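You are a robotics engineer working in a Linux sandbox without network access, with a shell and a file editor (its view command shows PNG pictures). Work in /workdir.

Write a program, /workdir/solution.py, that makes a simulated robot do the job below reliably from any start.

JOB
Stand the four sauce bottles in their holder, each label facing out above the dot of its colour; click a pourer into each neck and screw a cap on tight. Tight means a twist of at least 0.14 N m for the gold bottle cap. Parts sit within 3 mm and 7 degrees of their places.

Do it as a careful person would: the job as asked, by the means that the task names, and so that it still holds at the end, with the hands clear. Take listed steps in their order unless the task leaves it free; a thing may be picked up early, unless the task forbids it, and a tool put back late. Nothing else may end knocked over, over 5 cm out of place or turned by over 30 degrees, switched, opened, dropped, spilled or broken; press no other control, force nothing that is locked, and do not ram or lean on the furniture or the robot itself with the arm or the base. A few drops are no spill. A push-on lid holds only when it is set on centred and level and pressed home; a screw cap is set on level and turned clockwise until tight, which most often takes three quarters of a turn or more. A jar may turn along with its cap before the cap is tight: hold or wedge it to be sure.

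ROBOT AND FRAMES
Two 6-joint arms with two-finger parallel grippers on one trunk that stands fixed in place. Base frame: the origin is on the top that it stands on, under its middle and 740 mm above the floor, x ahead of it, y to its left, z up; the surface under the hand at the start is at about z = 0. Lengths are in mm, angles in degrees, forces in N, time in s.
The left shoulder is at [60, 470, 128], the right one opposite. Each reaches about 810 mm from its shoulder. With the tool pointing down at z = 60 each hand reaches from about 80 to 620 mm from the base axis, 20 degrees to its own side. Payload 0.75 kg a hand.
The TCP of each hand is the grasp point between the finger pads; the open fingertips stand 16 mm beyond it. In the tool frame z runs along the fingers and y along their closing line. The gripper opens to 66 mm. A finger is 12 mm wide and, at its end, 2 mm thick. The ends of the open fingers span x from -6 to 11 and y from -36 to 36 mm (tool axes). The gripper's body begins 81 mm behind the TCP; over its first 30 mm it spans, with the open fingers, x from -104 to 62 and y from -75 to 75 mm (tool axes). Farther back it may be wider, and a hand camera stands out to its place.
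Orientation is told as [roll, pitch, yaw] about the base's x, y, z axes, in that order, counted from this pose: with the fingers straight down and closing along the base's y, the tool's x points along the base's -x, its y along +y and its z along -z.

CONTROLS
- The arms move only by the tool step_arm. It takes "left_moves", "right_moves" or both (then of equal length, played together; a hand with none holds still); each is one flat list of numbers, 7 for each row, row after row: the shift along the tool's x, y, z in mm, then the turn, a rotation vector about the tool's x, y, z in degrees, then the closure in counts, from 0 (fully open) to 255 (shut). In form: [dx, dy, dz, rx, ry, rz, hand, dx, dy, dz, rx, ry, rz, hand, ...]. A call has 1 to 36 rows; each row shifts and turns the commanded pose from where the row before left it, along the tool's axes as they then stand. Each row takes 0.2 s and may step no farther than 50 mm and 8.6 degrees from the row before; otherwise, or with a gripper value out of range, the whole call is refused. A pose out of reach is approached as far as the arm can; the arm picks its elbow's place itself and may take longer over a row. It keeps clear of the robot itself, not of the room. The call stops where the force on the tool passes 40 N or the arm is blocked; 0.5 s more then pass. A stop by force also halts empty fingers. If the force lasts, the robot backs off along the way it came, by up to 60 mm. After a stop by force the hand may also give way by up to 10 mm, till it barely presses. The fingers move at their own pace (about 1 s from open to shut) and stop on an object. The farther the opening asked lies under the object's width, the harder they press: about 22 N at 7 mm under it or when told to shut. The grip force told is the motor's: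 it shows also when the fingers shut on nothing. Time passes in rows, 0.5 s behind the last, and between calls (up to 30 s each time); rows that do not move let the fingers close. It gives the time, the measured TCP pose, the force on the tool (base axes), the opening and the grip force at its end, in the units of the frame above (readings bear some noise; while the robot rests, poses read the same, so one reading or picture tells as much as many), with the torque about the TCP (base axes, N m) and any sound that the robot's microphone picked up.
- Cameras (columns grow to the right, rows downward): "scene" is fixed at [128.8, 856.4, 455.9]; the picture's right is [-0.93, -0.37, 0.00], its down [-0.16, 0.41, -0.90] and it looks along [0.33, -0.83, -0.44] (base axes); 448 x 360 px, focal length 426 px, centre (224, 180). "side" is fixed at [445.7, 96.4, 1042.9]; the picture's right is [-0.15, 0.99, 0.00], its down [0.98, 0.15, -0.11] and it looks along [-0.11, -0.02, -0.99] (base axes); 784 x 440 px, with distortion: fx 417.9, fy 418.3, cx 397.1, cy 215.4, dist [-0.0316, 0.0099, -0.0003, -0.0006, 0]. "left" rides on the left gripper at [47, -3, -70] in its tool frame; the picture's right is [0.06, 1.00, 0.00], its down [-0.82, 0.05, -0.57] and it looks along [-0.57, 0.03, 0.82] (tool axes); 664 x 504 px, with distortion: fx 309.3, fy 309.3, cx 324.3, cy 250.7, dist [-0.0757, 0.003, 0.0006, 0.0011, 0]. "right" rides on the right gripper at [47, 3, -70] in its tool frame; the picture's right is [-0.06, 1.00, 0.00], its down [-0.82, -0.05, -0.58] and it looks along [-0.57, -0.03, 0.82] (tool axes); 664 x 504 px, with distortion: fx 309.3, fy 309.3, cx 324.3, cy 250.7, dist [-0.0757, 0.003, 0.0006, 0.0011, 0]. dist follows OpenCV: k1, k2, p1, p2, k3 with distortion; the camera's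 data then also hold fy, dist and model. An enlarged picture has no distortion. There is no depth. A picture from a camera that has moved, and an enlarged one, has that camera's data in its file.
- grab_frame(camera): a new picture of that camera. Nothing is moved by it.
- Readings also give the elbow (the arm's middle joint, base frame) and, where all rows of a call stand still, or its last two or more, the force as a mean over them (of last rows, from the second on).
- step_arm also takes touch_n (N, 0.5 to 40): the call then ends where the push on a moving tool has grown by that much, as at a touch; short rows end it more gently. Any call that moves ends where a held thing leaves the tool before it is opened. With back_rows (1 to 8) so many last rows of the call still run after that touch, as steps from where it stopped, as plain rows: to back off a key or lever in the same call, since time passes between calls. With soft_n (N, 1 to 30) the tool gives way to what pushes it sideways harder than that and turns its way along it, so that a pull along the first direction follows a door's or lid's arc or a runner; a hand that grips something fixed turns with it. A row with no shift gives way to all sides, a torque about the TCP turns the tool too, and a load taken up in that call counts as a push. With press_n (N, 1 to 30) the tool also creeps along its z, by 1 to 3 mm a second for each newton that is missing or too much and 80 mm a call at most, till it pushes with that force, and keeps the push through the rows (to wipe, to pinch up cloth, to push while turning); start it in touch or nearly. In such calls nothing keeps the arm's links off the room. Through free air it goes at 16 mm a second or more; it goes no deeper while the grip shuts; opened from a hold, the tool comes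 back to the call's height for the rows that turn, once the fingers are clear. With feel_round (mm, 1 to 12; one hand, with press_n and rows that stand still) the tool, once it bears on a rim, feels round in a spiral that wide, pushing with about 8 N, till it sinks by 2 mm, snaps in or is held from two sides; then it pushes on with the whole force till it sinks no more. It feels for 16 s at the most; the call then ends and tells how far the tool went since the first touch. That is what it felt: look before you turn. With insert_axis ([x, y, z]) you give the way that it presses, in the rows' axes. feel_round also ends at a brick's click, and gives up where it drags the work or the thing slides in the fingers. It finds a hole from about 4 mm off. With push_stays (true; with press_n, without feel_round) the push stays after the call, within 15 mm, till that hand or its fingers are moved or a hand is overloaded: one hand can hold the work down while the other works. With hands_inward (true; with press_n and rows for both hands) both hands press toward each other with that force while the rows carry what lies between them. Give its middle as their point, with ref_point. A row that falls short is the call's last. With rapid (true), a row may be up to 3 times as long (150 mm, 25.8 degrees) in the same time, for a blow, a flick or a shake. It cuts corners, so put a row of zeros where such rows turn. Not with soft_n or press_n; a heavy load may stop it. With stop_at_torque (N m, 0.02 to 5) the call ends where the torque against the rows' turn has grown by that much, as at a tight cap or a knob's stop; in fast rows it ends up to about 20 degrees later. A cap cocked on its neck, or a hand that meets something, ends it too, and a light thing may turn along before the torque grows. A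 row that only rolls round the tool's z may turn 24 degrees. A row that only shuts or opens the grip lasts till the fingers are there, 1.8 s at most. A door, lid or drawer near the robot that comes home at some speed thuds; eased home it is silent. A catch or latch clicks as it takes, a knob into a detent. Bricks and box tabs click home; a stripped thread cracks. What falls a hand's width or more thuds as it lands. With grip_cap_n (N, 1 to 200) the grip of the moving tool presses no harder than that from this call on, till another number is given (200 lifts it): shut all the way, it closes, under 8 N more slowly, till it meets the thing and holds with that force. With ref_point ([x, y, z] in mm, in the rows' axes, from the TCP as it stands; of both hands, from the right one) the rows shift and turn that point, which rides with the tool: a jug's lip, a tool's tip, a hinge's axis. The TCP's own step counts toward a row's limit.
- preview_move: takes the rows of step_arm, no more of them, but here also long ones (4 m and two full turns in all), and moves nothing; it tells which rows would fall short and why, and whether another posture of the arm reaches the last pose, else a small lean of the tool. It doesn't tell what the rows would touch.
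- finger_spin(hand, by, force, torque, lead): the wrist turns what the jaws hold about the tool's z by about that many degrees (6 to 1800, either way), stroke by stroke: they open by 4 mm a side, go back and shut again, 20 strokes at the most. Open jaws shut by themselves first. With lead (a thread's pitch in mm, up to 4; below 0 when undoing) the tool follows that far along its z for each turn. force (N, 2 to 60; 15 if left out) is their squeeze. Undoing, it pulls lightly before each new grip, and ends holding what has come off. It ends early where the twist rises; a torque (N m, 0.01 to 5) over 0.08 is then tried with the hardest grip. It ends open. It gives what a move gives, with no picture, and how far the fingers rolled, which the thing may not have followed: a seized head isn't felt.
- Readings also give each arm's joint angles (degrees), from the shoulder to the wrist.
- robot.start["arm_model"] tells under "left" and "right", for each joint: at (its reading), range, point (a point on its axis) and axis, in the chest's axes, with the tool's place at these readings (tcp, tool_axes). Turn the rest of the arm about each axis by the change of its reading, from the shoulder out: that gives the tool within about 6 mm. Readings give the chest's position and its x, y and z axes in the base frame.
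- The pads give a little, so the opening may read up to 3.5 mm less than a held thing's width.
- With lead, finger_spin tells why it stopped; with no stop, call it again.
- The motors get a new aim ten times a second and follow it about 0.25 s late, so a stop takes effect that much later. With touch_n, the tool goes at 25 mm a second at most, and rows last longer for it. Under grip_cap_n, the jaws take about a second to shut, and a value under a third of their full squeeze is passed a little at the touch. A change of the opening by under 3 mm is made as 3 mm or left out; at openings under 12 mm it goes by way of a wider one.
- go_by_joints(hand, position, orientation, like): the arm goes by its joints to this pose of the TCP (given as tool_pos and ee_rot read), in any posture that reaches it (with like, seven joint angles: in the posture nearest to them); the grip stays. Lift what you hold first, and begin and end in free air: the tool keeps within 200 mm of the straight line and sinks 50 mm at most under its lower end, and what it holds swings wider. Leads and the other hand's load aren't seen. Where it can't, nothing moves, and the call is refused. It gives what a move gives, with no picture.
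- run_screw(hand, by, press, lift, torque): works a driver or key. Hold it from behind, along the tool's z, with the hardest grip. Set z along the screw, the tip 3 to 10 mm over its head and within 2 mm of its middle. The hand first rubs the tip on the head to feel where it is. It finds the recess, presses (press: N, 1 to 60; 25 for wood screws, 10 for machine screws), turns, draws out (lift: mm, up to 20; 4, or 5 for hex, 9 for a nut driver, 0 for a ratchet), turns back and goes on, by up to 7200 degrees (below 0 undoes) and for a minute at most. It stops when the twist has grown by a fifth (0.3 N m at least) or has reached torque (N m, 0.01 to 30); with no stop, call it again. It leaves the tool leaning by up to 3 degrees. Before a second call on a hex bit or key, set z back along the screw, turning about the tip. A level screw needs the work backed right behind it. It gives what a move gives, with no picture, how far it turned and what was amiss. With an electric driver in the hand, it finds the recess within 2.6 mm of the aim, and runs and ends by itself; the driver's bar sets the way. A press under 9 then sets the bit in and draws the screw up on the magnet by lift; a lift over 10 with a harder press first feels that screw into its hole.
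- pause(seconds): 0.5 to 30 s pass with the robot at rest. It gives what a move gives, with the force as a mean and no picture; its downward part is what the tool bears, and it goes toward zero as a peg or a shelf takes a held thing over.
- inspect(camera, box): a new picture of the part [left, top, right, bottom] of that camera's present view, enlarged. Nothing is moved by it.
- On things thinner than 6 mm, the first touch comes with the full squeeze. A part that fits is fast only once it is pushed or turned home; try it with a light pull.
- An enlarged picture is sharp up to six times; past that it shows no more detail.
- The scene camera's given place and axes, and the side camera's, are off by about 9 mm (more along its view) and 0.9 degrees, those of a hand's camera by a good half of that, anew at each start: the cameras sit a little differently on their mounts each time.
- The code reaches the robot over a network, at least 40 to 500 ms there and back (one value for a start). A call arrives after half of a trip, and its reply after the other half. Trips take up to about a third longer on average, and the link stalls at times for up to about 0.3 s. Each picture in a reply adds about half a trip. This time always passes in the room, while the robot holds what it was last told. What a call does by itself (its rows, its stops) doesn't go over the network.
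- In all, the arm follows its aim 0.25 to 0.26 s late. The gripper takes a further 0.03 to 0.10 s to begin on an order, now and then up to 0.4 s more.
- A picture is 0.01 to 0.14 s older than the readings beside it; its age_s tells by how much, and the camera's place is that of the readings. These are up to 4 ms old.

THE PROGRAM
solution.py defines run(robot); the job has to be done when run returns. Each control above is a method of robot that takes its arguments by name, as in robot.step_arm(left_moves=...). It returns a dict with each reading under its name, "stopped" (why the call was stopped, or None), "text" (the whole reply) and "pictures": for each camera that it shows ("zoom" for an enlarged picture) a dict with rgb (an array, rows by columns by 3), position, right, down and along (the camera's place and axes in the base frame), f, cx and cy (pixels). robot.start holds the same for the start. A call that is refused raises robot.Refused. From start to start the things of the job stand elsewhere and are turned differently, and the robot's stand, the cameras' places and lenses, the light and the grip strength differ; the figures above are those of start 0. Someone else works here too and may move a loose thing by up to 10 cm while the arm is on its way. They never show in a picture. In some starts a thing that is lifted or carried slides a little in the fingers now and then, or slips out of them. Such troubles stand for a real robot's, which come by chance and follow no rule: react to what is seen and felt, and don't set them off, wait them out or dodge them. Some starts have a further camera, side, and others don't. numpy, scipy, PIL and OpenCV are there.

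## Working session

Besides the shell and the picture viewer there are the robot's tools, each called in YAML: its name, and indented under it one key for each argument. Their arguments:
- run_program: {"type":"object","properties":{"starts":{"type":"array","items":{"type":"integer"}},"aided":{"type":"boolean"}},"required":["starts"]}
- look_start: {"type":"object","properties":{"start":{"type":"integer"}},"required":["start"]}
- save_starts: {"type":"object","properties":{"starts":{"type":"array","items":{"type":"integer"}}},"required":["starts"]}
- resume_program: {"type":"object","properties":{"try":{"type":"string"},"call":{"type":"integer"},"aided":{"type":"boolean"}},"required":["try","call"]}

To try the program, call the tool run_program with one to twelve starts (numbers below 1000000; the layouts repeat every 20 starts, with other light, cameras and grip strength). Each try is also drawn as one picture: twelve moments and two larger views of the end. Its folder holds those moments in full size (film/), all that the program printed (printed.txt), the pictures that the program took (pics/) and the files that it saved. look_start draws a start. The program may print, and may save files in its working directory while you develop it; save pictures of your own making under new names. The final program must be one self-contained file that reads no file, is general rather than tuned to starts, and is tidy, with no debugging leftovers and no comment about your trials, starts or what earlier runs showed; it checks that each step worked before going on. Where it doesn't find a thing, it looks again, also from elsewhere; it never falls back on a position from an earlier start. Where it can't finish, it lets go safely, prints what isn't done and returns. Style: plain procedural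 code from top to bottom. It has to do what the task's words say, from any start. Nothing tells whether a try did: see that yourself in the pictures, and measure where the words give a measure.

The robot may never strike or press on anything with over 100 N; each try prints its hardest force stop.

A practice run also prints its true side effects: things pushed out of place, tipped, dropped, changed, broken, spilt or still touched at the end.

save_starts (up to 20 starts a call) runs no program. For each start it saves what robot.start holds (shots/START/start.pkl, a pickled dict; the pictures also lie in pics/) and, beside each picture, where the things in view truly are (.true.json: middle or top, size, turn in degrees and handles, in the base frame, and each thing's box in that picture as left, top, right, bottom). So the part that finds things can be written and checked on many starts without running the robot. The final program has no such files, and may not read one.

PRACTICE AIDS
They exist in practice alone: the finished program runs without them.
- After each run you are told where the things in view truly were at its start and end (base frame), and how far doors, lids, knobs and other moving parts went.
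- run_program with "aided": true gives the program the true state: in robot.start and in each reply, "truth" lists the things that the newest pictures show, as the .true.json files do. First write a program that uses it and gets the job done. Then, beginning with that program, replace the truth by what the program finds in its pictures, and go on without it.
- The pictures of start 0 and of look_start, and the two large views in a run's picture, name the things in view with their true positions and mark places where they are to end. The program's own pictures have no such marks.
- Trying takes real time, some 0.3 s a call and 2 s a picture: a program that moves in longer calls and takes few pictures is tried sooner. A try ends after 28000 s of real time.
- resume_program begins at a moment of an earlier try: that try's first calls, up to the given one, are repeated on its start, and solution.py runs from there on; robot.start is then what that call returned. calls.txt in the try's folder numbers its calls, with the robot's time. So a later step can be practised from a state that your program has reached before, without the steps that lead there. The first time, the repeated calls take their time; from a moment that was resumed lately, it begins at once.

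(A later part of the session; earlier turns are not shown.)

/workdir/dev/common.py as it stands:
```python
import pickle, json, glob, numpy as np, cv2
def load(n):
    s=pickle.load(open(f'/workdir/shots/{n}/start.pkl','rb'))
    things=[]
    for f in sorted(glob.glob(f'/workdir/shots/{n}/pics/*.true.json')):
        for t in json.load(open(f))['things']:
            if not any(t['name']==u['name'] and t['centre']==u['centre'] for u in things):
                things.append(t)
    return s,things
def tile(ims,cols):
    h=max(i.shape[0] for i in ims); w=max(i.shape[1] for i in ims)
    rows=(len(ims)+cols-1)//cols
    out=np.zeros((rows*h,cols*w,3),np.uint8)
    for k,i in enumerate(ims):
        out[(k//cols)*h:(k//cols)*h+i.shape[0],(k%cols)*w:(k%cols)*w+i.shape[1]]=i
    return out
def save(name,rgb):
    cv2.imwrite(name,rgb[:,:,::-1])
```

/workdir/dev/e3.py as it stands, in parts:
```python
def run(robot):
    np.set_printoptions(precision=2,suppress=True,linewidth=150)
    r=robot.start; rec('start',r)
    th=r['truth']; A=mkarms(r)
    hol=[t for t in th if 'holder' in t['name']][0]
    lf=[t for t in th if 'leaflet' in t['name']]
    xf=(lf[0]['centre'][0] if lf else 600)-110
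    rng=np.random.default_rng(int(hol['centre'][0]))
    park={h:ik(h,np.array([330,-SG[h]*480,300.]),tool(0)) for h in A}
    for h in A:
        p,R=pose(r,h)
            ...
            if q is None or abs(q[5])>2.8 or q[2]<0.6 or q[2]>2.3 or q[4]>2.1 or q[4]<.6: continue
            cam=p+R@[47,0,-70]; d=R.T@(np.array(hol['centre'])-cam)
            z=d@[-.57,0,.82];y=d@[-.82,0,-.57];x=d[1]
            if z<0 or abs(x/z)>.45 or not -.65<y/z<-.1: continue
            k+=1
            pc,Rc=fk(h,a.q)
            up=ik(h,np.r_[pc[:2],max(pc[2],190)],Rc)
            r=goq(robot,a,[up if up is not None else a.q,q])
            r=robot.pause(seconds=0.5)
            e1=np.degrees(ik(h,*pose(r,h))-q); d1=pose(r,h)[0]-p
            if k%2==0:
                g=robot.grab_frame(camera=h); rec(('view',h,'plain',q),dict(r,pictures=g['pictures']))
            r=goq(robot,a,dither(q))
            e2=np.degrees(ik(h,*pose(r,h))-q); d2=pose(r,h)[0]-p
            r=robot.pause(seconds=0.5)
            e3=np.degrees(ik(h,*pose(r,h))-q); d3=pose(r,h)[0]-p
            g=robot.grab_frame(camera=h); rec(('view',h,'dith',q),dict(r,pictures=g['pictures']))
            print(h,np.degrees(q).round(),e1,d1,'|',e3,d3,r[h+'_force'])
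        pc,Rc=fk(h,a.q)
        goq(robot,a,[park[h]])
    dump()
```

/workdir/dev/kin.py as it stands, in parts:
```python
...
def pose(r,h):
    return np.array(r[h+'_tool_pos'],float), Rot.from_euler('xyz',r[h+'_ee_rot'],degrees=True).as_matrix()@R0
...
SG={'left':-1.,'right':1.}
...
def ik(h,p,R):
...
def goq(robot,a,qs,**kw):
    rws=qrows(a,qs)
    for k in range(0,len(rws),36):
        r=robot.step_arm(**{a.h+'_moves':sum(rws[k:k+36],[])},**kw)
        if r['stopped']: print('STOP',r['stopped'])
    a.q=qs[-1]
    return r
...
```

run_program:
  starts: [3,4,11,16]
  aided: true

```text
start 3: the program ran to its end; ended at 362 s after 181 calls; force stops 0; side effects: none; picture: runs/004_start3/film.png
truly, at the start (base frame, mm): oak bottle holder middle [266.0, -60.0, 16.0], turned 91.0 degrees; chocolate sauce bottle middle [409.0, -2.0, 52.0], turned -138.0 degrees; raspberry sauce bottle middle [379.0, 154.0, 52.0], turned 72.0 degrees; lemon sauce bottle middle [411.0, -266.0, 52.0], turned -98.0 degrees; blueberry sauce bottle middle [439.0, 297.0, 52.0], turned 12.0 degrees; white pourer middle [287.0, 300.0, 12.0], turned -70.0 degrees; white pourer middle [157.0, 85.0, 12.0], turned -51.0 degrees; white pourer middle [542.0, 238.0, 12.0], turned 168.0 degrees; white pourer middle [397.0, 68.0, 12.0], turned -7.0 degrees; gold bottle cap middle [475.0, -351.0, 16.0], turned 147.0 degrees; gold bottle cap middle [313.0, -276.0, 16.0], turned -110.0 degrees; gold bottle cap middle [391.0, -110.0, 16.0], turned -74.0 degrees; gold bottle cap middle [386.0, -366.0, 16.0], turned -39.0 degrees
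truly, at the end (base frame, mm): oak bottle holder middle [266.0, -60.0, 16.0], turned 91.0 degrees; chocolate sauce bottle middle [409.0, -2.0, 52.0], turned -138.0 degrees; raspberry sauce bottle middle [379.0, 154.0, 52.0], turned 72.0 degrees; lemon sauce bottle middle [411.0, -266.0, 52.0], turned -98.0 degrees; blueberry sauce bottle middle [439.0, 297.0, 52.0], turned 12.0 degrees; white pourer middle [287.0, 300.0, 12.0], turned -70.0 degrees; white pourer middle [157.0, 85.0, 12.0], turned -51.0 degrees; white pourer middle [542.0, 238.0, 12.0], turned 168.0 degrees; white pourer middle [397.0, 68.0, 12.0], turned -7.0 degrees; gold bottle cap middle [475.0, -351.0, 16.0], turned 147.0 degrees; gold bottle cap middle [313.0, -276.0, 16.0], turned -110.0 degrees; gold bottle cap middle [391.0, -110.0, 16.0], turned -74.0 degrees; gold bottle cap middle [386.0, -366.0, 16.0], turned -39.0 degrees; bottling leaflet middle [603.0, -21.0, 133.0], turned -90.0 degrees
-0.6   0.14  0.18] [ 0.2   1.74 -5.26] [1.7, 3.0, 1.2]
right [80. -2. 95. -9. 84. 49.] [ -3.13   3.41  -2.85   0.48   1.37 -24.68] [19.93  5.35 -6.89] | [ -3.14   3.35  -2.76   0.48   1.33 -24.69] [19.93  5.05 -6.99] [2.3, 10.5, 2.8]
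right [ 71.   4.  90.   0.  86. 105.] [  0.07   5.64  -7.19  -2.31   5.81 -21.43] [11.8  11.08 -0.7 ] | [  0.11   6.33  -7.56  -2.31   5.81 -20.98] [12.2  13.28 -3.6 ] [0.8, 1.8, 0.6]
right [ 50.  12.  76.   8.  82. -96.] [  5.25  18.08 -27.85  -1.02  15.86 -13.87] [-1.52 65.31 -4.03] | [  5.05  19.54 -28.7   -0.76  16.36 -14.35] [  0.68  66.91 -12.53] [0.6, -1.4, -2.7]
right [57. 16. 80.  0. 83. 47.] [  4.01  14.58 -19.25  -2.7   10.23 -17.1 ] [  4.35  51.54 -18.95] | [  4.19  13.72 -19.11  -2.78  10.2  -17.01] [  2.95  51.54 -12.35] [-2.3, -2.8, -2.8]
right [72. 21. 60.  5. 96. 70.] [  3.13   8.33  -8.33  -1.41   8.19 -17.72] [-18.04  12.08 -26.37] | [  3.41   7.56  -8.91  -1.28   8.59 -17.42] [-20.94  11.68 -16.97] [-1.8, -9.4, -7.5]
right [65. 10. 79.  0. 91. 10.] [  2.17  10.74 -12.32  -2.28   7.21 -19.07] [  5.08  32.27 -15.94] | [  1.96   9.9  -12.5   -2.41   7.58 -19.33] [ 6.28 29.67 -8.54] [-2.5, -3.3, -4.1]
right [ 74.   7.  92. -10.  71. -30.] [ -0.29   5.63  -5.08   2.58   2.7  -22.13] [ -1.12  16.96 -16.43] | [ -0.06   4.96  -4.75   2.22   2.28 -22.51] [ -1.82  16.96 -12.83] [1.5, 5.3, -0.6]
right [ 67.  20.  65.   0.  96. 156.] [  3.78   9.24 -13.25  -2.46   8.3  -18.1 ] [-12.79  29.18  -7.14] | [  3.66  10.05 -13.51  -2.35   8.4  -18.07] [-11.69  30.38 -12.54] [-1.9, -4.7, -3.5]
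right [ 72.   4.  96.   2.  72. -14.] [ -0.48   6.5   -6.28   0.21   6.98 -20.96] [  4.74   6.51 -14.11] | [ -0.51   5.65  -5.99   0.34   7.04 -21.7 ] [ 3.84  4.71 -9.51] [-2.2, -5.2, -5.3]
right [ 64.  28.  55.   0.  98. 100.] [  5.15  13.42 -21.35  -2.53  12.07 -17.  ] [-23.2   39.74  -9.69] | [  4.97  14.5  -22.34  -2.46  12.99 -17.07] [-21.9   39.34 -14.49] [-5.4, -14.7, -7.0]
right [ 65.  20.  73.  -4.  78. -75.] [  3.8   10.6  -12.9    0.63   7.42 -17.98] [-21.27  40.44 -23.43] | [  3.65  10.07 -12.81   0.46   7.42 -18.16] [-19.67  39.14 -19.23] [4.5, 8.6, 1.1]
right [ 57.   5.  81.   0.  94. -37.] [  2.55  15.61 -19.93  -3.03   9.42 -19.35] [22.63 51.89 -9.8 ] | [  2.55  14.91 -19.67  -2.95   9.59 -19.06] [21.03 49.79 -5.7 ] [-3.8, -5.7, -7.0]
right [ 72.  15.  75. -13.  77.  87.] [  2.22   5.54  -7.57   3.17   2.71 -20.04] [-20.48  32.37  -6.15] | [  2.48   6.42  -7.04   2.92   2.55 -19.67] [-21.88  32.87 -16.75] [1.6, 5.1, 2.0]

start 4: the program crashed; ended at 0 s after 0 calls; force stops 0; side effects: none; picture: runs/004_start4/film.png
truly, at the start (base frame, mm): oak bottle holder middle [261.0, 9.0, 16.0], turned 128.0 degrees; chocolate sauce bottle middle [432.0, -107.0, 52.0], turned -103.0 degrees; raspberry sauce bottle middle [344.0, 215.0, 52.0], turned -67.0 degrees; lemon sauce bottle middle [280.0, -362.0, 52.0], turned -157.0 degrees; blueberry sauce bottle middle [101.0, 203.0, 52.0], turned -154.0 degrees; white pourer middle [432.0, 69.0, 12.0], turned -162.0 degrees; white pourer middle [435.0, 283.0, 12.0], turned -8.0 degrees; white pourer middle [241.0, 236.0, 12.0], turned 75.0 degrees; white pourer middle [403.0, 350.0, 12.0], turned 171.0 degrees; gold bottle cap middle [206.0, -192.0, 16.0], turned 16.0 degrees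; gold bottle cap middle [300.0, -209.0, 16.0], turned -3.0 degrees; gold bottle cap middle [389.0, -230.0, 16.0], turned 104.0 degrees; gold bottle cap middle [91.0, -320.0, 16.0], turned -74.0 degrees; bottling leaflet middle [602.0, 15.0, 133.0], turned -92.0 degrees
truly, at the end (base frame, mm): oak bottle holder middle [261.0, 9.0, 16.0], turned 128.0 degrees; chocolate sauce bottle middle [432.0, -107.0, 52.0], turned -103.0 degrees; raspberry sauce bottle middle [344.0, 215.0, 52.0], turned -67.0 degrees; lemon sauce bottle middle [280.0, -362.0, 52.0], turned -157.0 degrees; blueberry sauce bottle middle [101.0, 203.0, 52.0], turned -154.0 degrees; white pourer middle [432.0, 69.0, 12.0], turned -162.0 degrees; white pourer middle [435.0, 283.0, 12.0], turned -8.0 degrees; white pourer middle [241.0, 236.0, 12.0], turned 75.0 degrees; white pourer middle [403.0, 350.0, 12.0], turned 171.0 degrees; gold bottle cap middle [206.0, -192.0, 16.0], turned 16.0 degrees; gold bottle cap middle [300.0, -209.0, 16.0], turned -3.0 degrees; gold bottle cap middle [389.0, -230.0, 16.0], turned 104.0 degrees; gold bottle cap middle [91.0, -320.0, 16.0], turned -74.0 degrees; bottling leaflet middle [602.0, 15.0, 133.0], turned -92.0 degrees
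Traceback (most recent call last):
  File "solution.py", line 100, in run
    goq(robot,A[h],[ik(h,np.array([p[0]-20,p[1],280]),R),park[h]])
    ~~~^^^^^^^^^^^^^^^^^^^^^^^^^^^^^^^^^^^^^^^^^^^^^^^^^^^^^^^^^^^
  File "solution.py", line 77, in goq
    rws=qrows(a,qs)
  File "solution.py", line 67, in qrows
    p1,R1=fk(a.h,q)
          ~~^^^^^^^
  File "solution.py", line 42, in fk
    R1=rz(q[0]);R2=R1@ry(q[1]);R3=R2@ry(q[2]);R4=R3@rz(q[3]);R5=R4@ry(q[4]);R6=R5@rz(q[5])
          ~^^^
TypeError: 'NoneType' object is not subscriptable

start 11: the program crashed; ended at 0 s after 0 calls; force stops 0; side effects: none; picture: runs/004_start11/film.png
truly, at the start (base frame, mm): oak bottle holder middle [294.0, -69.0, 16.0], turned 170.0 degrees; chocolate sauce bottle middle [335.0, -446.0, 52.0], turned 150.0 degrees; raspberry sauce bottle middle [388.0, 160.0, 52.0], turned 156.0 degrees; lemon sauce bottle middle [440.0, -225.0, 52.0], turned -129.0 degrees; blueberry sauce bottle middle [402.0, 247.0, 52.0], turned 32.0 degrees; white pourer middle [450.0, 183.0, 12.0], turned -87.0 degrees; white pourer middle [612.0, 249.0, 12.0], turned 4.0 degrees; white pourer middle [162.0, 340.0, 12.0], turned 73.0 degrees; white pourer middle [284.0, 159.0, 12.0], turned 148.0 degrees; gold bottle cap middle [144.0, -248.0, 16.0], turned -26.0 degrees; gold bottle cap middle [267.0, -299.0, 16.0], turned 154.0 degrees; gold bottle cap middle [326.0, -168.0, 16.0], turned 171.0 degrees; gold bottle cap middle [248.0, -235.0, 16.0], turned 23.0 degrees; bottling leaflet middle [594.0, -49.0, 133.0], turned -86.0 degrees
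truly, at the end (base frame, mm): oak bottle holder middle [294.0, -69.0, 16.0], turned 170.0 degrees; chocolate sauce bottle middle [335.0, -446.0, 52.0], turned 150.0 degrees; raspberry sauce bottle middle [388.0, 160.0, 52.0], turned 156.0 degrees; lemon sauce bottle middle [440.0, -225.0, 52.0], turned -129.0 degrees; blueberry sauce bottle middle [402.0, 247.0, 52.0], turned 32.0 degrees; white pourer middle [450.0, 183.0, 12.0], turned -87.0 degrees; white pourer middle [612.0, 249.0, 12.0], turned 4.0 degrees; white pourer middle [162.0, 340.0, 12.0], turned 73.0 degrees; white pourer middle [284.0, 159.0, 12.0], turned 148.0 degrees; gold bottle cap middle [144.0, -248.0, 16.0], turned -26.0 degrees; gold bottle cap middle [267.0, -299.0, 16.0], turned 154.0 degrees; gold bottle cap middle [326.0, -168.0, 16.0], turned 171.0 degrees; gold bottle cap middle [248.0, -235.0, 16.0], turned 23.0 degrees; bottling leaflet middle [594.0, -49.0, 133.0], turned -86.0 degrees
Traceback (most recent call last):
  File "solution.py", line 100, in run
    goq(robot,A[h],[ik(h,np.array([p[0]-20,p[1],280]),R),park[h]])
    ~~~^^^^^^^^^^^^^^^^^^^^^^^^^^^^^^^^^^^^^^^^^^^^^^^^^^^^^^^^^^^
  File "solution.py", line 77, in goq
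    rws=qrows(a,qs)
  File "solution.py", line 67, in qrows
    p1,R1=fk(a.h,q)
          ~~^^^^^^^
  File "solution.py", line 42, in fk
    R1=rz(q[0]);R2=R1@ry(q[1]);R3=R2@ry(q[2]);R4=R3@rz(q[3]);R5=R4@ry(q[4]);R6=R5@rz(q[5])
          ~^^^
TypeError: 'NoneType' object is not subscriptable

start 16: the program crashed; ended at 0 s after 0 calls; force stops 0; side effects: none; picture: runs/004_start16/film.png
truly, at the start (base frame, mm): oak bottle holder middle [222.0, -17.0, 16.0], turned -4.0 degrees; chocolate sauce bottle middle [441.0, -401.0, 52.0], turned -54.0 degrees; raspberry sauce bottle middle [259.0, 97.0, 52.0], turned -77.0 degrees; lemon sauce bottle middle [168.0, -303.0, 52.0], turned 66.0 degrees; blueberry sauce bottle middle [97.0, 257.0, 52.0], turned 26.0 degrees; white pourer middle [228.0, 170.0, 12.0], turned -41.0 degrees; white pourer middle [375.0, 255.0, 12.0], turned 107.0 degrees; white pourer middle [300.0, 250.0, 12.0], turned 162.0 degrees; white pourer middle [132.0, 126.0, 12.0], turned -75.0 degrees; gold bottle cap middle [316.0, -295.0, 16.0], turned -141.0 degrees; gold bottle cap middle [211.0, -207.0, 16.0], turned 93.0 degrees; gold bottle cap middle [353.0, -382.0, 16.0], turned 31.0 degrees; gold bottle cap middle [126.0, -171.0, 16.0], turned -134.0 degrees; bottling leaflet middle [537.0, -7.0, 133.0], turned -88.0 degrees
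truly, at the end (base frame, mm): oak bottle holder middle [222.0, -17.0, 16.0], turned -4.0 degrees; chocolate sauce bottle middle [441.0, -401.0, 52.0], turned -54.0 degrees; raspberry sauce bottle middle [259.0, 97.0, 52.0], turned -77.0 degrees; lemon sauce bottle middle [168.0, -303.0, 52.0], turned 66.0 degrees; blueberry sauce bottle middle [97.0, 257.0, 52.0], turned 26.0 degrees; white pourer middle [228.0, 170.0, 12.0], turned -41.0 degrees; white pourer middle [375.0, 255.0, 12.0], turned 107.0 degrees; white pourer middle [300.0, 250.0, 12.0], turned 162.0 degrees; white pourer middle [132.0, 126.0, 12.0], turned -75.0 degrees; gold bottle cap middle [316.0, -295.0, 16.0], turned -141.0 degrees; gold bottle cap middle [211.0, -207.0, 16.0], turned 93.0 degrees; gold bottle cap middle [353.0, -382.0, 16.0], turned 31.0 degrees; gold bottle cap middle [126.0, -171.0, 16.0], turned -134.0 degrees; bottling leaflet middle [537.0, -7.0, 133.0], turned -88.0 degrees
Traceback (most recent call last):
  File "solution.py", line 100, in run
    goq(robot,A[h],[ik(h,np.array([p[0]-20,p[1],280]),R),park[h]])
    ~~~^^^^^^^^^^^^^^^^^^^^^^^^^^^^^^^^^^^^^^^^^^^^^^^^^^^^^^^^^^^
  File "solution.py", line 77, in goq
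    rws=qrows(a,qs)
  File "solution.py", line 67, in qrows
    p1,R1=fk(a.h,q)
          ~~^^^^^^^
  File "solution.py", line 42, in fk
    R1=rz(q[0]);R2=R1@ry(q[1]);R3=R2@ry(q[2]);R4=R3@rz(q[3]);R5=R4@ry(q[4]);R6=R5@rz(q[5])
          ~^^^
TypeError: 'NoneType' object is not subscriptable
```

```bash
cd /workdir; ls runs; cat runs/*_start3/printed.txt
```

```text
002_start0
003_start5
004_start11
004_start16
004_start3
004_start4
left [-63.  29.  62.   0.  89.  -3.] [-0.25 -0.09  0.64  0.96  0.29 -0.15] [-0.48  3.52 -2.57] | [-0.14  1.21 -0.21  0.94  0.15 -0.14] [ 2.22  0.22 -9.37] [-0.6, -0.8, 0.1]
left [-83.  19.  79.  19.  82.  60.] [  6.45   5.77  -7.8   -5.41   4.76 -21.68] [ 35.72  -4.29 -11.03] | [  6.44   5.6   -7.52  -5.32   4.48 -21.24] [ 35.92  -4.09 -11.03] [4.0, -16.5, 1.6]
left [-68.  21.  69.   0.  90.  53.] [  6.14  -4.81  10.49  -5.74  -8.54 -21.78] [ 20.61  23.83 -15.85] | [  6.33  -5.67  10.92  -5.77  -8.91 -21.59] [ 21.31  25.43 -11.45] [-0.8, -0.7, -2.6]
left [-78.   7.  80.  12.  85. -70.] [  3.61   1.73  -0.17  -2.14   0.11 -25.78] [ 19.04   3.76 -13.29] | [  3.6    0.77   0.14  -2.16   0.18 -25.89] [18.04  6.56 -7.99] [-0.9, 5.1, -6.0]
left [-65.  36.  47.   0.  97. 129.] [  8.76 -11.42  20.17  -6.07 -12.92 -19.85] [35.78 51.39 -4.08] | [  8.82 -10.57  19.56  -6.1  -12.8  -19.47] [37.48 49.59 -8.08] [-0.2, 0.4, 0.0]
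left [-73.  10.  82.  11.  80.  53.] [  4.02  -0.86   3.74  -2.59  -1.61 -25.25] [ 16.54  18.24 -15.47] | [  3.98  -1.57   4.07  -2.6   -1.88 -25.34] [ 15.74  19.14 -11.87] [0.6, -1.7, -1.7]
left [-74.  32.  47.   0. 101.   6.] [  8.52  -5.16   8.29  -5.27  -8.21 -20.22] [53.48 19.36  3.56] | [  8.63  -4.32   7.48  -5.27  -7.7  -20.87] [55.08 18.26  0.36] [-4.5, 8.5, -4.5]
left [-55.  21.  62.  -5.  80.  13.] [  7.32 -13.06  24.52  -0.56 -13.61 -21.41] [ 16.3   79.79 -26.97] | [  7.34 -13.84  25.    -0.41 -14.   -21.47] [ 15.8   81.39 -23.27] [2.1, -3.2, -3.0]
left [-65.  26.  57.   0.  97.  22.] [  7.86 -10.    16.75  -6.18 -11.35 -20.99] [25.66 42.64 -5.13] | [  7.64  -8.94  16.22  -5.98 -10.96 -20.87] [ 25.66  40.54 -10.83] [-0.6, 2.8, -2.0]
left [ -66.    7.   85.   -8.   74. -132.] [  2.78  -4.4    9.28   0.98 -10.08 -25.8 ] [ 20.89  16.86 -14.24] | [  2.76  -5.36   9.74   0.97 -10.53 -26.16] [20.09 18.16 -9.34] [-0.1, -1.8, -1.4]
left [-77.  34.  39.   0. 108. -38.] [  9.11  -3.38   4.72  -5.19  -7.04 -21.06] [62.78  9.14  7.38] | [  9.02  -2.75   4.12  -5.27  -6.54 -20.8 ] [62.08  8.14  4.88] [-6.5, 14.4, -8.5]
left [-40.  21.  55. -14. 104. 128.] [ 10.1  -23.49  39.99  -6.37 -20.08 -14.38] [-39.65  87.93 -35.29] | [ 10.35 -23.75  39.99  -6.69 -20.1  -14.04] [-39.45  88.43 -33.29] [4.9, -1.6, 0.5]
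left [-64.  22.  66.   0.  92. -47.] [  6.81  -9.92  16.27  -6.2  -10.78 -21.08] [12.73 42.3  -6.77] | [  6.75  -9.04  16.01  -6.22 -10.66 -21.19] [ 13.13  40.8  -12.07] [-0.3, -0.5, -0.6]
left [-73.  35.  45.   3. 100. -14.] [  8.93  -5.63   9.08  -5.4   -7.19 -20.96] [55.11 28.1   3.15] | [  9.07  -5.26   9.29  -5.46  -7.52 -20.62] [56.51 27.6  -1.15] [-3.3, 10.4, -4.4]
left [-75.  30.  40.   0. 110.   5.] [  8.72  -3.13   8.06  -5.1   -8.27 -21.78] [ 56.13  11.18 -12.77] | [  8.49  -3.73   8.52  -5.18  -8.57 -21.7 ] [53.53 11.48 -9.97] [3.3, -7.3, 0.7]
left [ -84.   26.   58.   16.   93. -140.] [  8.42   4.74 -10.57  -4.46   5.52 -20.08] [58.73  1.51 10.14] | [  8.28   5.23  -9.11  -4.59   4.63 -20.54] [57.23  0.81 -1.86] [0.6, -0.6, -1.7]
right [71.  8. 85.  0. 87. 85.] [ 0.1  -0.66  1.92 -0.94 -0.83 -0.09] [ 0.72 -5.79 -5.4 ] | [ 0.42  0.68  0.44 -0.79  0.03  0.51] [-0.48 -0.79 -7.  ] [-0.9, -4.7, -4.3]
right [ 64.   8.  82.  14.  85. 159.] [ 0.43  0.85  0.5  -0.78  0.13  0.14] [-0.94 -0.82 -9.59] | [ 0.36  0.56  0.31 -0.73 -0.14  0.14] [-0.14  0.08 -6.39] [1.8, 2.7, 1.0]
right [  52.   15.   70.    0.   96. -152.] [ 0.38 -0.27  0.61 -0.54 -0.28  0.57] [-1.6  -0.46 -1.16] | [ 0.4   0.82 -0.18 -0.6   0.14  0.18] [ 0.2   1.74 -5.26] [1.7, 3.0, 1.2]
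right [80. -2. 95. -9. 84. 49.] [ -3.13   3.41  -2.85   0.48   1.37 -24.68] [19.93  5.35 -6.89] | [ -3.14   3.35  -2.76   0.48   1.33 -24.69] [19.93  5.05 -6.99] [2.3, 10.5, 2.8]
right [ 71.   4.  90.   0.  86. 105.] [  0.07   5.64  -7.19  -2.31   5.81 -21.43] [11.8  11.08 -0.7 ] | [  0.11   6.33  -7.56  -2.31   5.81 -20.98] [12.2  13.28 -3.6 ] [0.8, 1.8, 0.6]
right [ 50.  12.  76.   8.  82. -96.] [  5.25  18.08 -27.85  -1.02  15.86 -13.87] [-1.52 65.31 -4.03] | [  5.05  19.54 -28.7   -0.76  16.36 -14.35] [  0.68  66.91 -12.53] [0.6, -1.4, -2.7]
right [57. 16. 80.  0. 83. 47.] [  4.01  14.58 -19.25  -2.7   10.23 -17.1 ] [  4.35  51.54 -18.95] | [  4.19  13.72 -19.11  -2.78  10.2  -17.01] [  2.95  51.54 -12.35] [-2.3, -2.8, -2.8]
right [72. 21. 60.  5. 96. 70.] [  3.13   8.33  -8.33  -1.41   8.19 -17.72] [-18.04  12.08 -26.37] | [  3.41   7.56  -8.91  -1.28   8.59 -17.42] [-20.94  11.68 -16.97] [-1.8, -9.4, -7.5]
right [65. 10. 79.  0. 91. 10.] [  2.17  10.74 -12.32  -2.28   7.21 -19.07] [  5.08  32.27 -15.94] | [  1.96   9.9  -12.5   -2.41   7.58 -19.33] [ 6.28 29.67 -8.54] [-2.5, -3.3, -4.1]
right [ 74.   7.  92. -10.  71. -30.] [ -0.29   5.63  -5.08   2.58   2.7  -22.13] [ -1.12  16.96 -16.43] | [ -0.06   4.96  -4.75   2.22   2.28 -22.51] [ -1.82  16.96 -12.83] [1.5, 5.3, -0.6]
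right [ 67.  20.  65.   0.  96. 156.] [  3.78   9.24 -13.25  -2.46   8.3  -18.1 ] [-12.79  29.18  -7.14] | [  3.66  10.05 -13.51  -2.35   8.4  -18.07] [-11.69  30.38 -12.54] [-1.9, -4.7, -3.5]
right [ 72.   4.  96.   2.  72. -14.] [ -0.48   6.5   -6.28   0.21   6.98 -20.96] [  4.74   6.51 -14.11] | [ -0.51   5.65  -5.99   0.34   7.04 -21.7 ] [ 3.84  4.71 -9.51] [-2.2, -5.2, -5.3]
right [ 64.  28.  55.   0.  98. 100.] [  5.15  13.42 -21.35  -2.53  12.07 -17.  ] [-23.2   39.74  -9.69] | [  4.97  14.5  -22.34  -2.46  12.99 -17.07] [-21.9   39.34 -14.49] [-5.4, -14.7, -7.0]
right [ 65.  20.  73.  -4.  78. -75.] [  3.8   10.6  -12.9    0.63   7.42 -17.98] [-21.27  40.44 -23.43] | [  3.65  10.07 -12.81   0.46   7.42 -18.16] [-19.67  39.14 -19.23] [4.5, 8.6, 1.1]
right [ 57.   5.  81.   0.  94. -37.] [  2.55  15.61 -19.93  -3.03   9.42 -19.35] [22.63 51.89 -9.8 ] | [  2.55  14.91 -19.67  -2.95   9.59 -19.06] [21.03 49.79 -5.7 ] [-3.8, -5.7, -7.0]
right [ 72.  15.  75. -13.  77.  87.] [  2.22   5.54  -7.57   3.17   2.71 -20.04] [-20.48  32.37  -6.15] | [  2.48   6.42  -7.04   2.92   2.55 -19.67] [-21.88  32.87 -16.75] [1.6, 5.1, 2.0]
```

```bash
cd /workdir; cat >> dev/kin.py <<'EOF'
class Spy:
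    def __init__(s,robot): s.r=robot; s.start=robot.start; s.Refused=robot.Refused; s.n=0; s.f=open('trace.txt','w'); s.calls=[]
    def __getattr__(s,name):
        def f(**kw):
            r=getattr(s.r,name)(**kw); s.n+=1
            s.calls.append((s.n,name,kw,{k:v for k,v in r.items() if k not in('pictures','scene','side','left','right')}))
            return r
        return f
    def dump(s): pickle.dump(s.calls,open('calls.pkl','wb'))
FL=[]
def say(*a):
    FL.append(' '.join(str(x) for x in a)); open('say.txt','a').write(FL[-1]+'\n')
EOF
python3 - <<'EOF'
s=open('/workdir/dev/e3.py').read()
s=s.replace("    r=robot.start;","    robot=Spy(robot)\n    r=robot.start;")
s=s.replace("[ik(h,np.array([p[0]-20,p[1],280]),R),park[h]]","[ik(h,np.array([p[0]-30,p[1]+SG[h]*-60,260]),R),park[h]]")
s=s.replace("print(h,","say(h,").replace("    dump()","    dump(); robot.dump()")
s=s.replace("            r=robot.pause(seconds=0.5)\n            e1","""            r=robot.pause(seconds=0.5)
            if np.abs(np.degrees(ik(h,*pose(r,h))-q)).max()>3:
                say('RESYNC',robot.n); a.q=ik(h,*pose(r,h)); goq(robot,a,[q]); r=robot.pause(seconds=0.5)
            e1""")
open('/workdir/dev/e3.py','w').write(s)
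EOF
cat dev/kin.py dev/e3.py > solution.py; head -12 runs/004_start3/calls.txt
```

```text
1 1.4 s step_arm
2 3.1 s step_arm
3 7.8 s step_arm
4 9.1 s pause
5 12.4 s step_arm
6 13.8 s pause
7 14.2 s grab_frame
8 17.5 s step_arm
9 18.8 s pause
10 19.2 s grab_frame
11 21.0 s step_arm
12 22.4 s pause
```

run_program:
  starts: [4,11,16]
  aided: true

```text
start 4: the program ran to its end; ended at 334 s after 190 calls; force stops 0; side effects: none; picture: runs/005_start4/film.png
truly, at the start (base frame, mm): oak bottle holder middle [261.0, 9.0, 16.0], turned 128.0 degrees; chocolate sauce bottle middle [432.0, -107.0, 52.0], turned -103.0 degrees; raspberry sauce bottle middle [344.0, 215.0, 52.0], turned -67.0 degrees; lemon sauce bottle middle [280.0, -362.0, 52.0], turned -157.0 degrees; blueberry sauce bottle middle [101.0, 203.0, 52.0], turned -154.0 degrees; white pourer middle [432.0, 69.0, 12.0], turned -162.0 degrees; white pourer middle [435.0, 283.0, 12.0], turned -8.0 degrees; white pourer middle [241.0, 236.0, 12.0], turned 75.0 degrees; white pourer middle [403.0, 350.0, 12.0], turned 171.0 degrees; gold bottle cap middle [206.0, -192.0, 16.0], turned 16.0 degrees; gold bottle cap middle [300.0, -209.0, 16.0], turned -3.0 degrees; gold bottle cap middle [389.0, -230.0, 16.0], turned 104.0 degrees; gold bottle cap middle [91.0, -320.0, 16.0], turned -74.0 degrees; bottling leaflet middle [602.0, 15.0, 133.0], turned -92.0 degrees
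truly, at the end (base frame, mm): oak bottle holder middle [261.0, 9.0, 16.0], turned 128.0 degrees; chocolate sauce bottle middle [432.0, -107.0, 52.0], turned -103.0 degrees; raspberry sauce bottle middle [344.0, 215.0, 52.0], turned -67.0 degrees; lemon sauce bottle middle [280.0, -362.0, 52.0], turned -157.0 degrees; blueberry sauce bottle middle [101.0, 203.0, 52.0], turned -154.0 degrees; white pourer middle [432.0, 69.0, 12.0], turned -162.0 degrees; white pourer middle [435.0, 283.0, 12.0], turned -8.0 degrees; white pourer middle [241.0, 236.0, 12.0], turned 75.0 degrees; white pourer middle [403.0, 350.0, 12.0], turned 171.0 degrees; gold bottle cap middle [206.0, -192.0, 16.0], turned 16.0 degrees; gold bottle cap middle [300.0, -209.0, 16.0], turned -3.0 degrees; gold bottle cap middle [389.0, -230.0, 16.0], turned 104.0 degrees; gold bottle cap middle [91.0, -320.0, 16.0], turned -74.0 degrees

start 11: the program ran to its end; ended at 307 s after 186 calls; force stops 0; side effects: none; picture: runs/005_start11/film.png
truly, at the start (base frame, mm): oak bottle holder middle [294.0, -69.0, 16.0], turned 170.0 degrees; chocolate sauce bottle middle [335.0, -446.0, 52.0], turned 150.0 degrees; raspberry sauce bottle middle [388.0, 160.0, 52.0], turned 156.0 degrees; lemon sauce bottle middle [440.0, -225.0, 52.0], turned -129.0 degrees; blueberry sauce bottle middle [402.0, 247.0, 52.0], turned 32.0 degrees; white pourer middle [450.0, 183.0, 12.0], turned -87.0 degrees; white pourer middle [612.0, 249.0, 12.0], turned 4.0 degrees; white pourer middle [162.0, 340.0, 12.0], turned 73.0 degrees; white pourer middle [284.0, 159.0, 12.0], turned 148.0 degrees; gold bottle cap middle [144.0, -248.0, 16.0], turned -26.0 degrees; gold bottle cap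 middle [267.0, -299.0, 16.0], turned 154.0 degrees; gold bottle cap middle [326.0, -168.0, 16.0], turned 171.0 degrees; gold bottle cap middle [248.0, -235.0, 16.0], turned 23.0 degrees; bottling leaflet middle [594.0, -49.0, 133.0], turned -86.0 degrees
truly, at the end (base frame, mm): oak bottle holder middle [294.0, -69.0, 16.0], turned 170.0 degrees; chocolate sauce bottle middle [335.0, -446.0, 52.0], turned 150.0 degrees; raspberry sauce bottle middle [388.0, 160.0, 52.0], turned 156.0 degrees; lemon sauce bottle middle [440.0, -225.0, 52.0], turned -129.0 degrees; blueberry sauce bottle middle [402.0, 247.0, 52.0], turned 32.0 degrees; white pourer middle [450.0, 183.0, 12.0], turned -87.0 degrees; white pourer middle [612.0, 249.0, 12.0], turned 4.0 degrees; white pourer middle [162.0, 340.0, 12.0], turned 73.0 degrees; white pourer middle [284.0, 159.0, 12.0], turned 148.0 degrees; gold bottle cap middle [144.0, -248.0, 16.0], turned -26.0 degrees; gold bottle cap middle [267.0, -299.0, 16.0], turned 154.0 degrees; gold bottle cap middle [326.0, -168.0, 16.0], turned 171.0 degrees; gold bottle cap middle [248.0, -235.0, 16.0], turned 23.0 degrees

start 16: the program ran to its end; ended at 332 s after 187 calls; force stops 0; side effects: none; picture: runs/005_start16/film.png
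truly, at the start (base frame, mm): oak bottle holder middle [222.0, -17.0, 16.0], turned -4.0 degrees; chocolate sauce bottle middle [441.0, -401.0, 52.0], turned -54.0 degrees; raspberry sauce bottle middle [259.0, 97.0, 52.0], turned -77.0 degrees; lemon sauce bottle middle [168.0, -303.0, 52.0], turned 66.0 degrees; blueberry sauce bottle middle [97.0, 257.0, 52.0], turned 26.0 degrees; white pourer middle [228.0, 170.0, 12.0], turned -41.0 degrees; white pourer middle [375.0, 255.0, 12.0], turned 107.0 degrees; white pourer middle [300.0, 250.0, 12.0], turned 162.0 degrees; white pourer middle [132.0, 126.0, 12.0], turned -75.0 degrees; gold bottle cap middle [316.0, -295.0, 16.0], turned -141.0 degrees; gold bottle cap middle [211.0, -207.0, 16.0], turned 93.0 degrees; gold bottle cap middle [353.0, -382.0, 16.0], turned 31.0 degrees; gold bottle cap middle [126.0, -171.0, 16.0], turned -134.0 degrees; bottling leaflet middle [537.0, -7.0, 133.0], turned -88.0 degrees
truly, at the end (base frame, mm): oak bottle holder middle [222.0, -17.0, 16.0], turned -4.0 degrees; chocolate sauce bottle middle [441.0, -401.0, 52.0], turned -54.0 degrees; raspberry sauce bottle middle [259.0, 97.0, 52.0], turned -77.0 degrees; lemon sauce bottle middle [168.0, -303.0, 52.0], turned 66.0 degrees; blueberry sauce bottle middle [97.0, 257.0, 52.0], turned 26.0 degrees; white pourer middle [228.0, 170.0, 12.0], turned -41.0 degrees; white pourer middle [375.0, 255.0, 12.0], turned 107.0 degrees; white pourer middle [300.0, 250.0, 12.0], turned 162.0 degrees; white pourer middle [132.0, 126.0, 12.0], turned -75.0 degrees; gold bottle cap middle [316.0, -295.0, 16.0], turned -141.0 degrees; gold bottle cap middle [211.0, -207.0, 16.0], turned 93.0 degrees; gold bottle cap middle [353.0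, -382.0, 16.0], turned 31.0 degrees; gold bottle cap middle [126.0, -171.0, 16.0], turned -134.0 degrees; bottling leaflet middle [537.0, -7.0, 133.0], turned -88.0 degrees
```

```bash
cd /workdir; ls runs; cat runs/005_start4/say.txt; grep -c RESYNC runs/005*/say.txt
```

```text
002_start0
003_start5
004_start11
004_start16
004_start3
004_start4
005_start11
005_start16
005_start4
left [-67.  13.  85.   0.  81. 101.] [ 0.15 -1.18  0.83  0.24  0.01 -0.39] [0.1  4.7  4.43] | [-0.13  0.11  0.05  0.44 -0.04 -0.11] [ 0.5   0.2  -1.07] [0.0, 0.9, -3.1]
left [-64.  28.  60. -10. 100. -26.] [-0.16 -0.82  0.26  0.43 -0.16 -0.07] [-0.39  1.13  5.07] | [ 0.1   0.79 -0.32  0.15  0.12 -0.12] [ 1.81 -0.67 -4.93] [4.6, -11.5, 3.4]
left [-53.  23.  67.   0.  90. 131.] [-0.22  1.58 -0.78 -0.09  0.47 -0.49] [-0.16 -3.26 -8.92] | [ 0.01  0.59 -0.42  0.11  0.27 -0.27] [ 1.04 -0.56 -2.62] [-1.0, 0.0, -1.7]
left [-44.  17.  67. -16.  94.  26.] [ 0.05  1.23 -0.1  -0.08  0.05  0.33] [ 1.73 -1.53 -9.05] | [ 0.19  0.23  0.22 -0.08 -0.01  0.04] [ 0.83  0.87 -2.85] [-0.4, 0.9, -1.9]
left [-77.  14.  81.   0.  85.   4.] [ 0.55  1.45 -0.72 -0.    0.47  0.35] [ 4.53 -1.44 -7.11] | [ 0.3   1.24 -0.47  0.39  0.4   0.07] [ 3.83 -0.64 -6.81] [2.9, -14.6, 2.8]
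left [-72.  28.  56.  17.  89.  77.] [-0.16 -0.67  0.    0.04  0.17 -0.35] [-1.7   0.96  6.  ] | [ 0.02  0.46  0.19  0.22  0.1  -0.36] [ 0.8   0.56 -5.  ] [-1.6, 6.9, -5.7]
left [-65.  40.  37.   0. 103. -54.] [ 0.15 -0.99  0.72 -0.18 -0.46  0.11] [0.28 1.31 5.55] | [ 0.27  0.56  0.06 -0.11  0.09 -0.16] [ 1.98  0.81 -5.45] [0.7, -0.5, -1.5]
left [-62.  33.  53. -12. 103.  33.] [ 0.15  1.2   0.22 -0.07 -0.07 -0.31] [  1.14  -0.   -11.15] | [ 0.25  0.49  0.04 -0.02 -0.   -0.1 ] [ 2.04  0.6  -4.35] [-0.7, -1.1, -2.3]
RESYNC 48
left [ -79.   31.   37.    0.  111. -119.] [ 2.27  0.85  2.52 -1.16 -1.34 17.92] [ 15.58   1.07 -19.53] | [ 2.31  1.33  1.13 -0.96 -0.4  17.91] [ 16.68   1.07 -16.83] [4.8, -17.9, 8.6]
RESYNC 55
left [-83.   9.  93.   8.  66. -28.] [  5.84  22.9  -53.88  -9.02  43.84 -72.39] [ 26.99 -44.79  90.28] | [  5.94  21.82 -52.97  -9.31  43.37 -71.88] [ 26.39 -42.59  95.08] [-1.9, 10.0, -8.2]
RESYNC 63
left [-74.  23.  63.   0.  94.   4.] [-0.05 -0.06 -0.28  0.19  0.12 -0.25] [ 0.32 -0.29  1.9 ] | [-0.13 -0.64  0.19  0.15 -0.37 -0.04] [-0.58  0.01  4.2 ] [-0.3, 0.6, -4.5]
left [-69.  32.  40.  12. 110.  61.] [-0.08 -2.05  0.58 -0.17 -0.68 -0.19] [-2.07  2.56 14.36] | [ 0.11 -0.67 -1.03 -0.05  0.33  0.32] [ 0.33  1.06 10.66] [1.1, -3.3, 1.9]
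left [-68.  11.  85.   0.  84. -83.] [-0.04 -0.   -0.45 -0.04  0.16  0.27] [ 0.12 -1.33  2.39] | [-0.01 -1.19  0.31 -0.18 -0.51  0.11] [-0.88  0.27  6.99] [-1.5, 2.5, -3.4]
left [-70.  23.  59.   4. 101. -12.] [ 0.16 -1.9   0.21 -0.15 -0.26 -0.09] [-0.39  3.25 14.11] | [ 0.04 -0.81 -0.45 -0.23  0.11 -0.2 ] [-0.69  0.45  8.71] [-2.0, 5.1, -4.7]
left [-60.  23.  51.   0. 106.  39.] [ 0.26 -1.12  0.   -0.52 -0.14 -0.07] [-0.86  2.1   8.98] | [ 0.45 -0.97 -0.35 -0.61  0.13  0.09] [0.24 2.6  9.58] [-2.7, 5.6, -5.4]
left [-35.   9.  80. -21.  91. 112.] [ 0.75  0.55 -0.43 -1.39  0.45  0.36] [ 1.9  -0.32  0.17] | [ 1.   -0.6   0.38 -1.38  0.03  0.89] [0.5  2.78 4.07] [-2.1, 2.4, -3.8]
right [56. 20. 67.  0. 93. 16.] [-0.02 -0.14 -0.02 -0.57  0.73  0.06] [ 0.28 -3.43  1.2 ] | [ 0.35  0.93  0.05 -0.74  0.07  0.33] [ 0.28  0.77 -7.7 ] [2.7, 6.6, 2.6]
right [ 67.  29.  46.  14. 106.  77.] [ 0.18  0.26 -0.21 -1.01  0.11  0.32] [ 1.91 -0.14 -1.95] | [ 0.34  1.46 -0.41 -0.89  0.14  0.41] [  1.21   2.76 -11.05] [4.0, 10.6, 3.6]
right [ 70.  39.  35.   0. 106.  57.] [ 0.27  0.5  -0.72 -0.83  0.53  0.45] [ 0.38  0.15 -0.95] | [ 0.3   1.45 -1.21 -0.88  0.88  0.06] [ 0.68  1.15 -7.15] [-7.0, -16.3, -8.1]
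right [ 63.  -3.  95.  -2.  72. -33.] [ 0.66  1.49 -0.05 -0.98 -0.03  1.02] [  0.06   3.23 -10.  ] | [ 0.51  0.63  0.17 -1.04  0.05  0.84] [ 0.06  0.43 -5.4 ] [2.2, 3.5, 2.3]
RESYNC 121
right [80. 29. 56.  0. 95. 37.] [ -3.45  -6.67   8.76  -1.22  -4.93 -14.06] [ 29.38 -24.28  10.92] | [ -3.46  -6.64   8.69  -1.13  -4.93 -14.08] [ 29.28 -23.98  11.02] [-1.5, -9.0, -2.7]
RESYNC 128
right [ 60.  15.  71.  20.  94. 126.] [-0.19  0.18 -0.48 -0.24  0.61  0.07] [ 1.93 -1.28  0.85] | [ 0.08 -0.88 -0.1  -0.18  0.39  0.45] [-1.37 -2.48  6.95] [-2.5, -2.9, -4.1]
right [ 74.  17.  62.   0. 101.  14.] [ 0.16 -1.52 -0.22 -0.52  0.63  0.88] [-0.93 -5.21 12.65] | [ 0.4  -0.41 -0.31 -0.8   0.52  0.56] [-0.83 -1.81  4.75] [0.0, -0.6, -2.4]
right [ 51.  23.  54.  13.  95. 138.] [-0.13 -1.89  0.25  0.32  0.69  0.24] [-4.47 -5.65 14.54] | [-0.04 -0.48 -0.22 -0.12  0.45  0.33] [-0.67 -2.15  5.04] [-2.2, -2.3, -6.0]
right [60. 23. 67.  0. 90. 56.] [-0.17 -0.37 -0.54 -0.03  0.77  0.4 ] [ 0.71 -1.8   5.85] | [-0.18 -0.65 -0.    0.11  0.49  0.29] [-0.19 -2.6   5.35] [2.4, 5.4, 1.6]
right [56.  9. 94. 15. 74. 91.] [-0.06 -0.27 -0.22 -0.14  0.66 -0.01] [-0.22 -1.57  2.89] | [ 0.13 -1.11  0.05 -0.32  0.29  0.66] [-1.12 -1.67  7.39] [-1.2, -0.7, -1.9]
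right [  61.   41.   43.    0.   97. -136.] [-0.22 -1.44 -0.21  0.02  0.52  0.52] [ 0.8  -2.74 14.62] | [-0.11 -0.2  -0.99 -0.07  0.98  0.03] [ 0.8  -1.24  7.02] [6.9, 12.1, 5.0]
right [73. 25. 58. -4. 83. 41.] [ 0.06  0.97 -1.04 -0.53  1.06  0.11] [ 1.49  0.34 -3.37] | [ 0.29 -0.44 -0.36 -0.67  0.82  0.32] [-1.01 -2.26  5.73] [-1.8, -6.1, -4.5]
right [ 68.  33.  51.   0.  97. -63.] [ 0.33 -1.51 -0.14 -0.47  0.53  0.63] [-2.35 -2.41 14.06] | [-0.02 -0.84  0.17 -0.32  0.27  0.3 ] [ 0.35 -2.61  6.56] [2.8, 5.9, 1.6]
right [  24.  -15.  106.   20.   90. -110.] [-0.82 -0.04 -0.47  0.79  0.65 -0.21] [ 0.75 -1.14  3.63] | [-1.24 -1.26  0.32  1.    0.51 -0.93] [-2.45 -3.94  5.63] [3.4, 2.4, 1.7]
right [  58.   18.   76.    0.   86. -105.] [-0.01 -1.92  0.48  0.04  0.52  0.3 ] [-2.9  -4.49 12.4 ] | [-0.14 -0.79 -0.5   0.03  0.78  0.17] [-0.   -1.79  8.8 ] [-1.8, -3.7, -2.8]
right [ 75.  31.  40. -12. 114. -39.] [ 0.15 -0.95 -1.21 -0.55  1.03 -0.12] [-0.88 -3.79 13.99] | [ 0.3   0.46 -1.14 -0.51  0.76 -0.07] [-0.98  0.71  1.99] [5.3, 21.6, 10.9]
runs/005_start11/say.txt:2
runs/005_start16/say.txt:3
runs/005_start4/say.txt:5
```

```bash
cd /workdir; python3 - <<'EOF'
import sys; sys.path.insert(0,'dev')
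from common import *
from kin import *
np.set_printoptions(precision=1,suppress=True,linewidth=150)
for run in ('005_start4','005_start11','005_start16'):
  C=pickle.load(open(f'runs/{run}/calls.pkl','rb'))
  base=set(C[0][3])|{'left_mean force','right_mean force','taken'}
  for n,name,kw,r in C:
    ex=[k for k in r if k not in base and 'allow' not in k]
    if ex: print(run,n,name,[(k,str(r[k])[:330]) for k in ex],r['stopped'])
C=pickle.load(open(f'runs/005_start4/calls.pkl','rb'))
for n,name,kw,r in C[43:50]:
    if 'clock' in r: print(n,name,len(kw.get('left_moves',[]))//7,r['clock'],r['left_tool_pos'],r['left_joint angles'])
EOF
```

```text
005_start4 27 step_arm [('left hand out of reach, approached as far as the arm can', "row 3 (row 3: the arm would meet the robot's body; short by 6.0 mm and 1.0 degrees)")] None
005_start4 47 step_arm [('left hand out of reach, approached as far as the arm can', "row 19 (row 19: the arm would meet the robot's body; short by 7.0 mm and 7.0 degrees)")] None
005_start4 49 step_arm [('left hand out of reach, approached as far as the arm can', "row 1 (row 1: the arm would meet the robot's body; short by 9.0 mm and 5.0 degrees)")] None
005_start4 51 step_arm [('left hand out of reach, approached as far as the arm can', "row 3 (row 3: the arm would meet the robot's body; short by 10.0 mm and 1.0 degrees)")] None
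005_start4 54 step_arm [('left hand out of reach, approached as far as the arm can', "row 2 (row 2: the arm would meet the robot's body; short by 5.0 mm and 5.0 degrees)")] None
005_start4 56 step_arm [('left hand out of reach, approached as far as the arm can', "row 1 (row 1: the arm would meet the robot's body; short by 7.0 mm and 6.0 degrees)")] None
005_start4 59 step_arm [('left hand out of reach, approached as far as the arm can', "row 3 (row 3: the arm would meet the robot's body; short by 8.0 mm and 1.0 degrees)")] None
005_start4 120 step_arm [('right hand out of reach, approached as far as the arm can', "row 8 (row 8: the arm would meet the robot's body; short by 14.0 mm and 4.0 degrees)")] None
005_start4 122 step_arm [('right hand out of reach, approached as far as the arm can', "row 1 (row 1: the arm would meet the robot's body; short by 20.0 mm and 6.0 degrees)")] None
005_start4 124 step_arm [('right hand out of reach, approached as far as the arm can', "row 1 (row 1: the arm would meet the robot's body; short by 11.0 mm and 1.0 degrees)")] None
005_start11 41 step_arm [('left hand out of reach, approached as far as the arm can', "row 8 (row 8: the arm would meet the robot's body; short by 6.0 mm and 4.0 degrees)")] None
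005_start11 43 step_arm [('left hand out of reach, approached as far as the arm can', "row 1 (row 1: the arm would meet the robot's body; short by 6.0 mm and 6.0 degrees)")] None
005_start11 46 step_arm [('left hand out of reach, approached as far as the arm can', "row 3 (row 3: the arm would meet the robot's body; short by 9.0 mm and 1.0 degrees)")] None
005_start11 53 step_arm [('left hand out of reach, approached as far as the arm can', "row 3 (row 3: the arm would meet the robot's body; short by 9.0 mm and 1.0 degrees)")] None
005_start16 106 step_arm [('right hand out of reach, approached as far as the arm can', "row 1 (row 1: the arm would meet the robot's body; short by 9.0 mm and 1.0 degrees)")] None
005_start16 120 step_arm [('right hand out of reach, approached as far as the arm can', "row 3 (row 3: the arm would meet the robot's body; short by 3.0 mm and 1.0 degrees)")] None
005_start16 122 step_arm [('right hand out of reach, approached as far as the arm can', "row 1 (row 1: the arm would meet the robot's body; short by 32.0 mm and 5.0 degrees)")] None
005_start16 125 step_arm [('right hand out of reach, approached as far as the arm can', "row 1 (row 1: the arm would meet the robot's body; short by 8.0 mm and 1.0 degrees)")] None
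005_start16 179 step_arm [('right hand out of reach, approached as far as the arm can', "row 6 (row 6: the arm would meet the robot's body; short by 5.0 mm and 7.0 degrees)")] None
005_start16 181 step_arm [('right hand out of reach, approached as far as the arm can', "row 1 (row 1: the arm would meet the robot's body; short by 5.0 mm and 7.0 degrees)")] None
005_start16 184 step_arm [('right hand out of reach, approached as far as the arm can', "row 1 (row 1: the arm would meet the robot's body; short by 8.0 mm and 1.0 degrees)")] None
005_start16 187 step_arm [('right hand out of reach, approached as far as the arm can', 'row 6 (row 6: the arm is stretched; short by 3.0 mm and 0.0 degrees)')] None
44 step_arm 12 84.9 [257.9, 25.9, 170.4] [61.3, 33.8, 0.0, 52.5, 11.8, 102.6, -32.5]
45 pause 0 86.1 [258.0, 25.9, 170.6] [61.2, 33.8, 0.0, 52.5, 11.8, 102.6, -32.5]
47 step_arm 20 91.0 [169.0, -6.2, 242.2] [76.6, 32.3, 0.0, 39.8, 1.2, 110.1, 100.9]
48 pause 0 92.3 [168.8, -6.2, 242.6] [76.7, 32.3, 0.0, 39.8, 1.2, 110.1, 100.9]
49 step_arm 3 93.2 [168.6, -6.1, 242.9] [76.7, 32.2, 0.0, 39.8, 1.2, 110.1, 100.9]
50 pause 0 94.5 [168.5, -6.1, 243.3] [76.7, 32.2, 0.0, 39.8, 1.2, 110.1, 100.9]
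```

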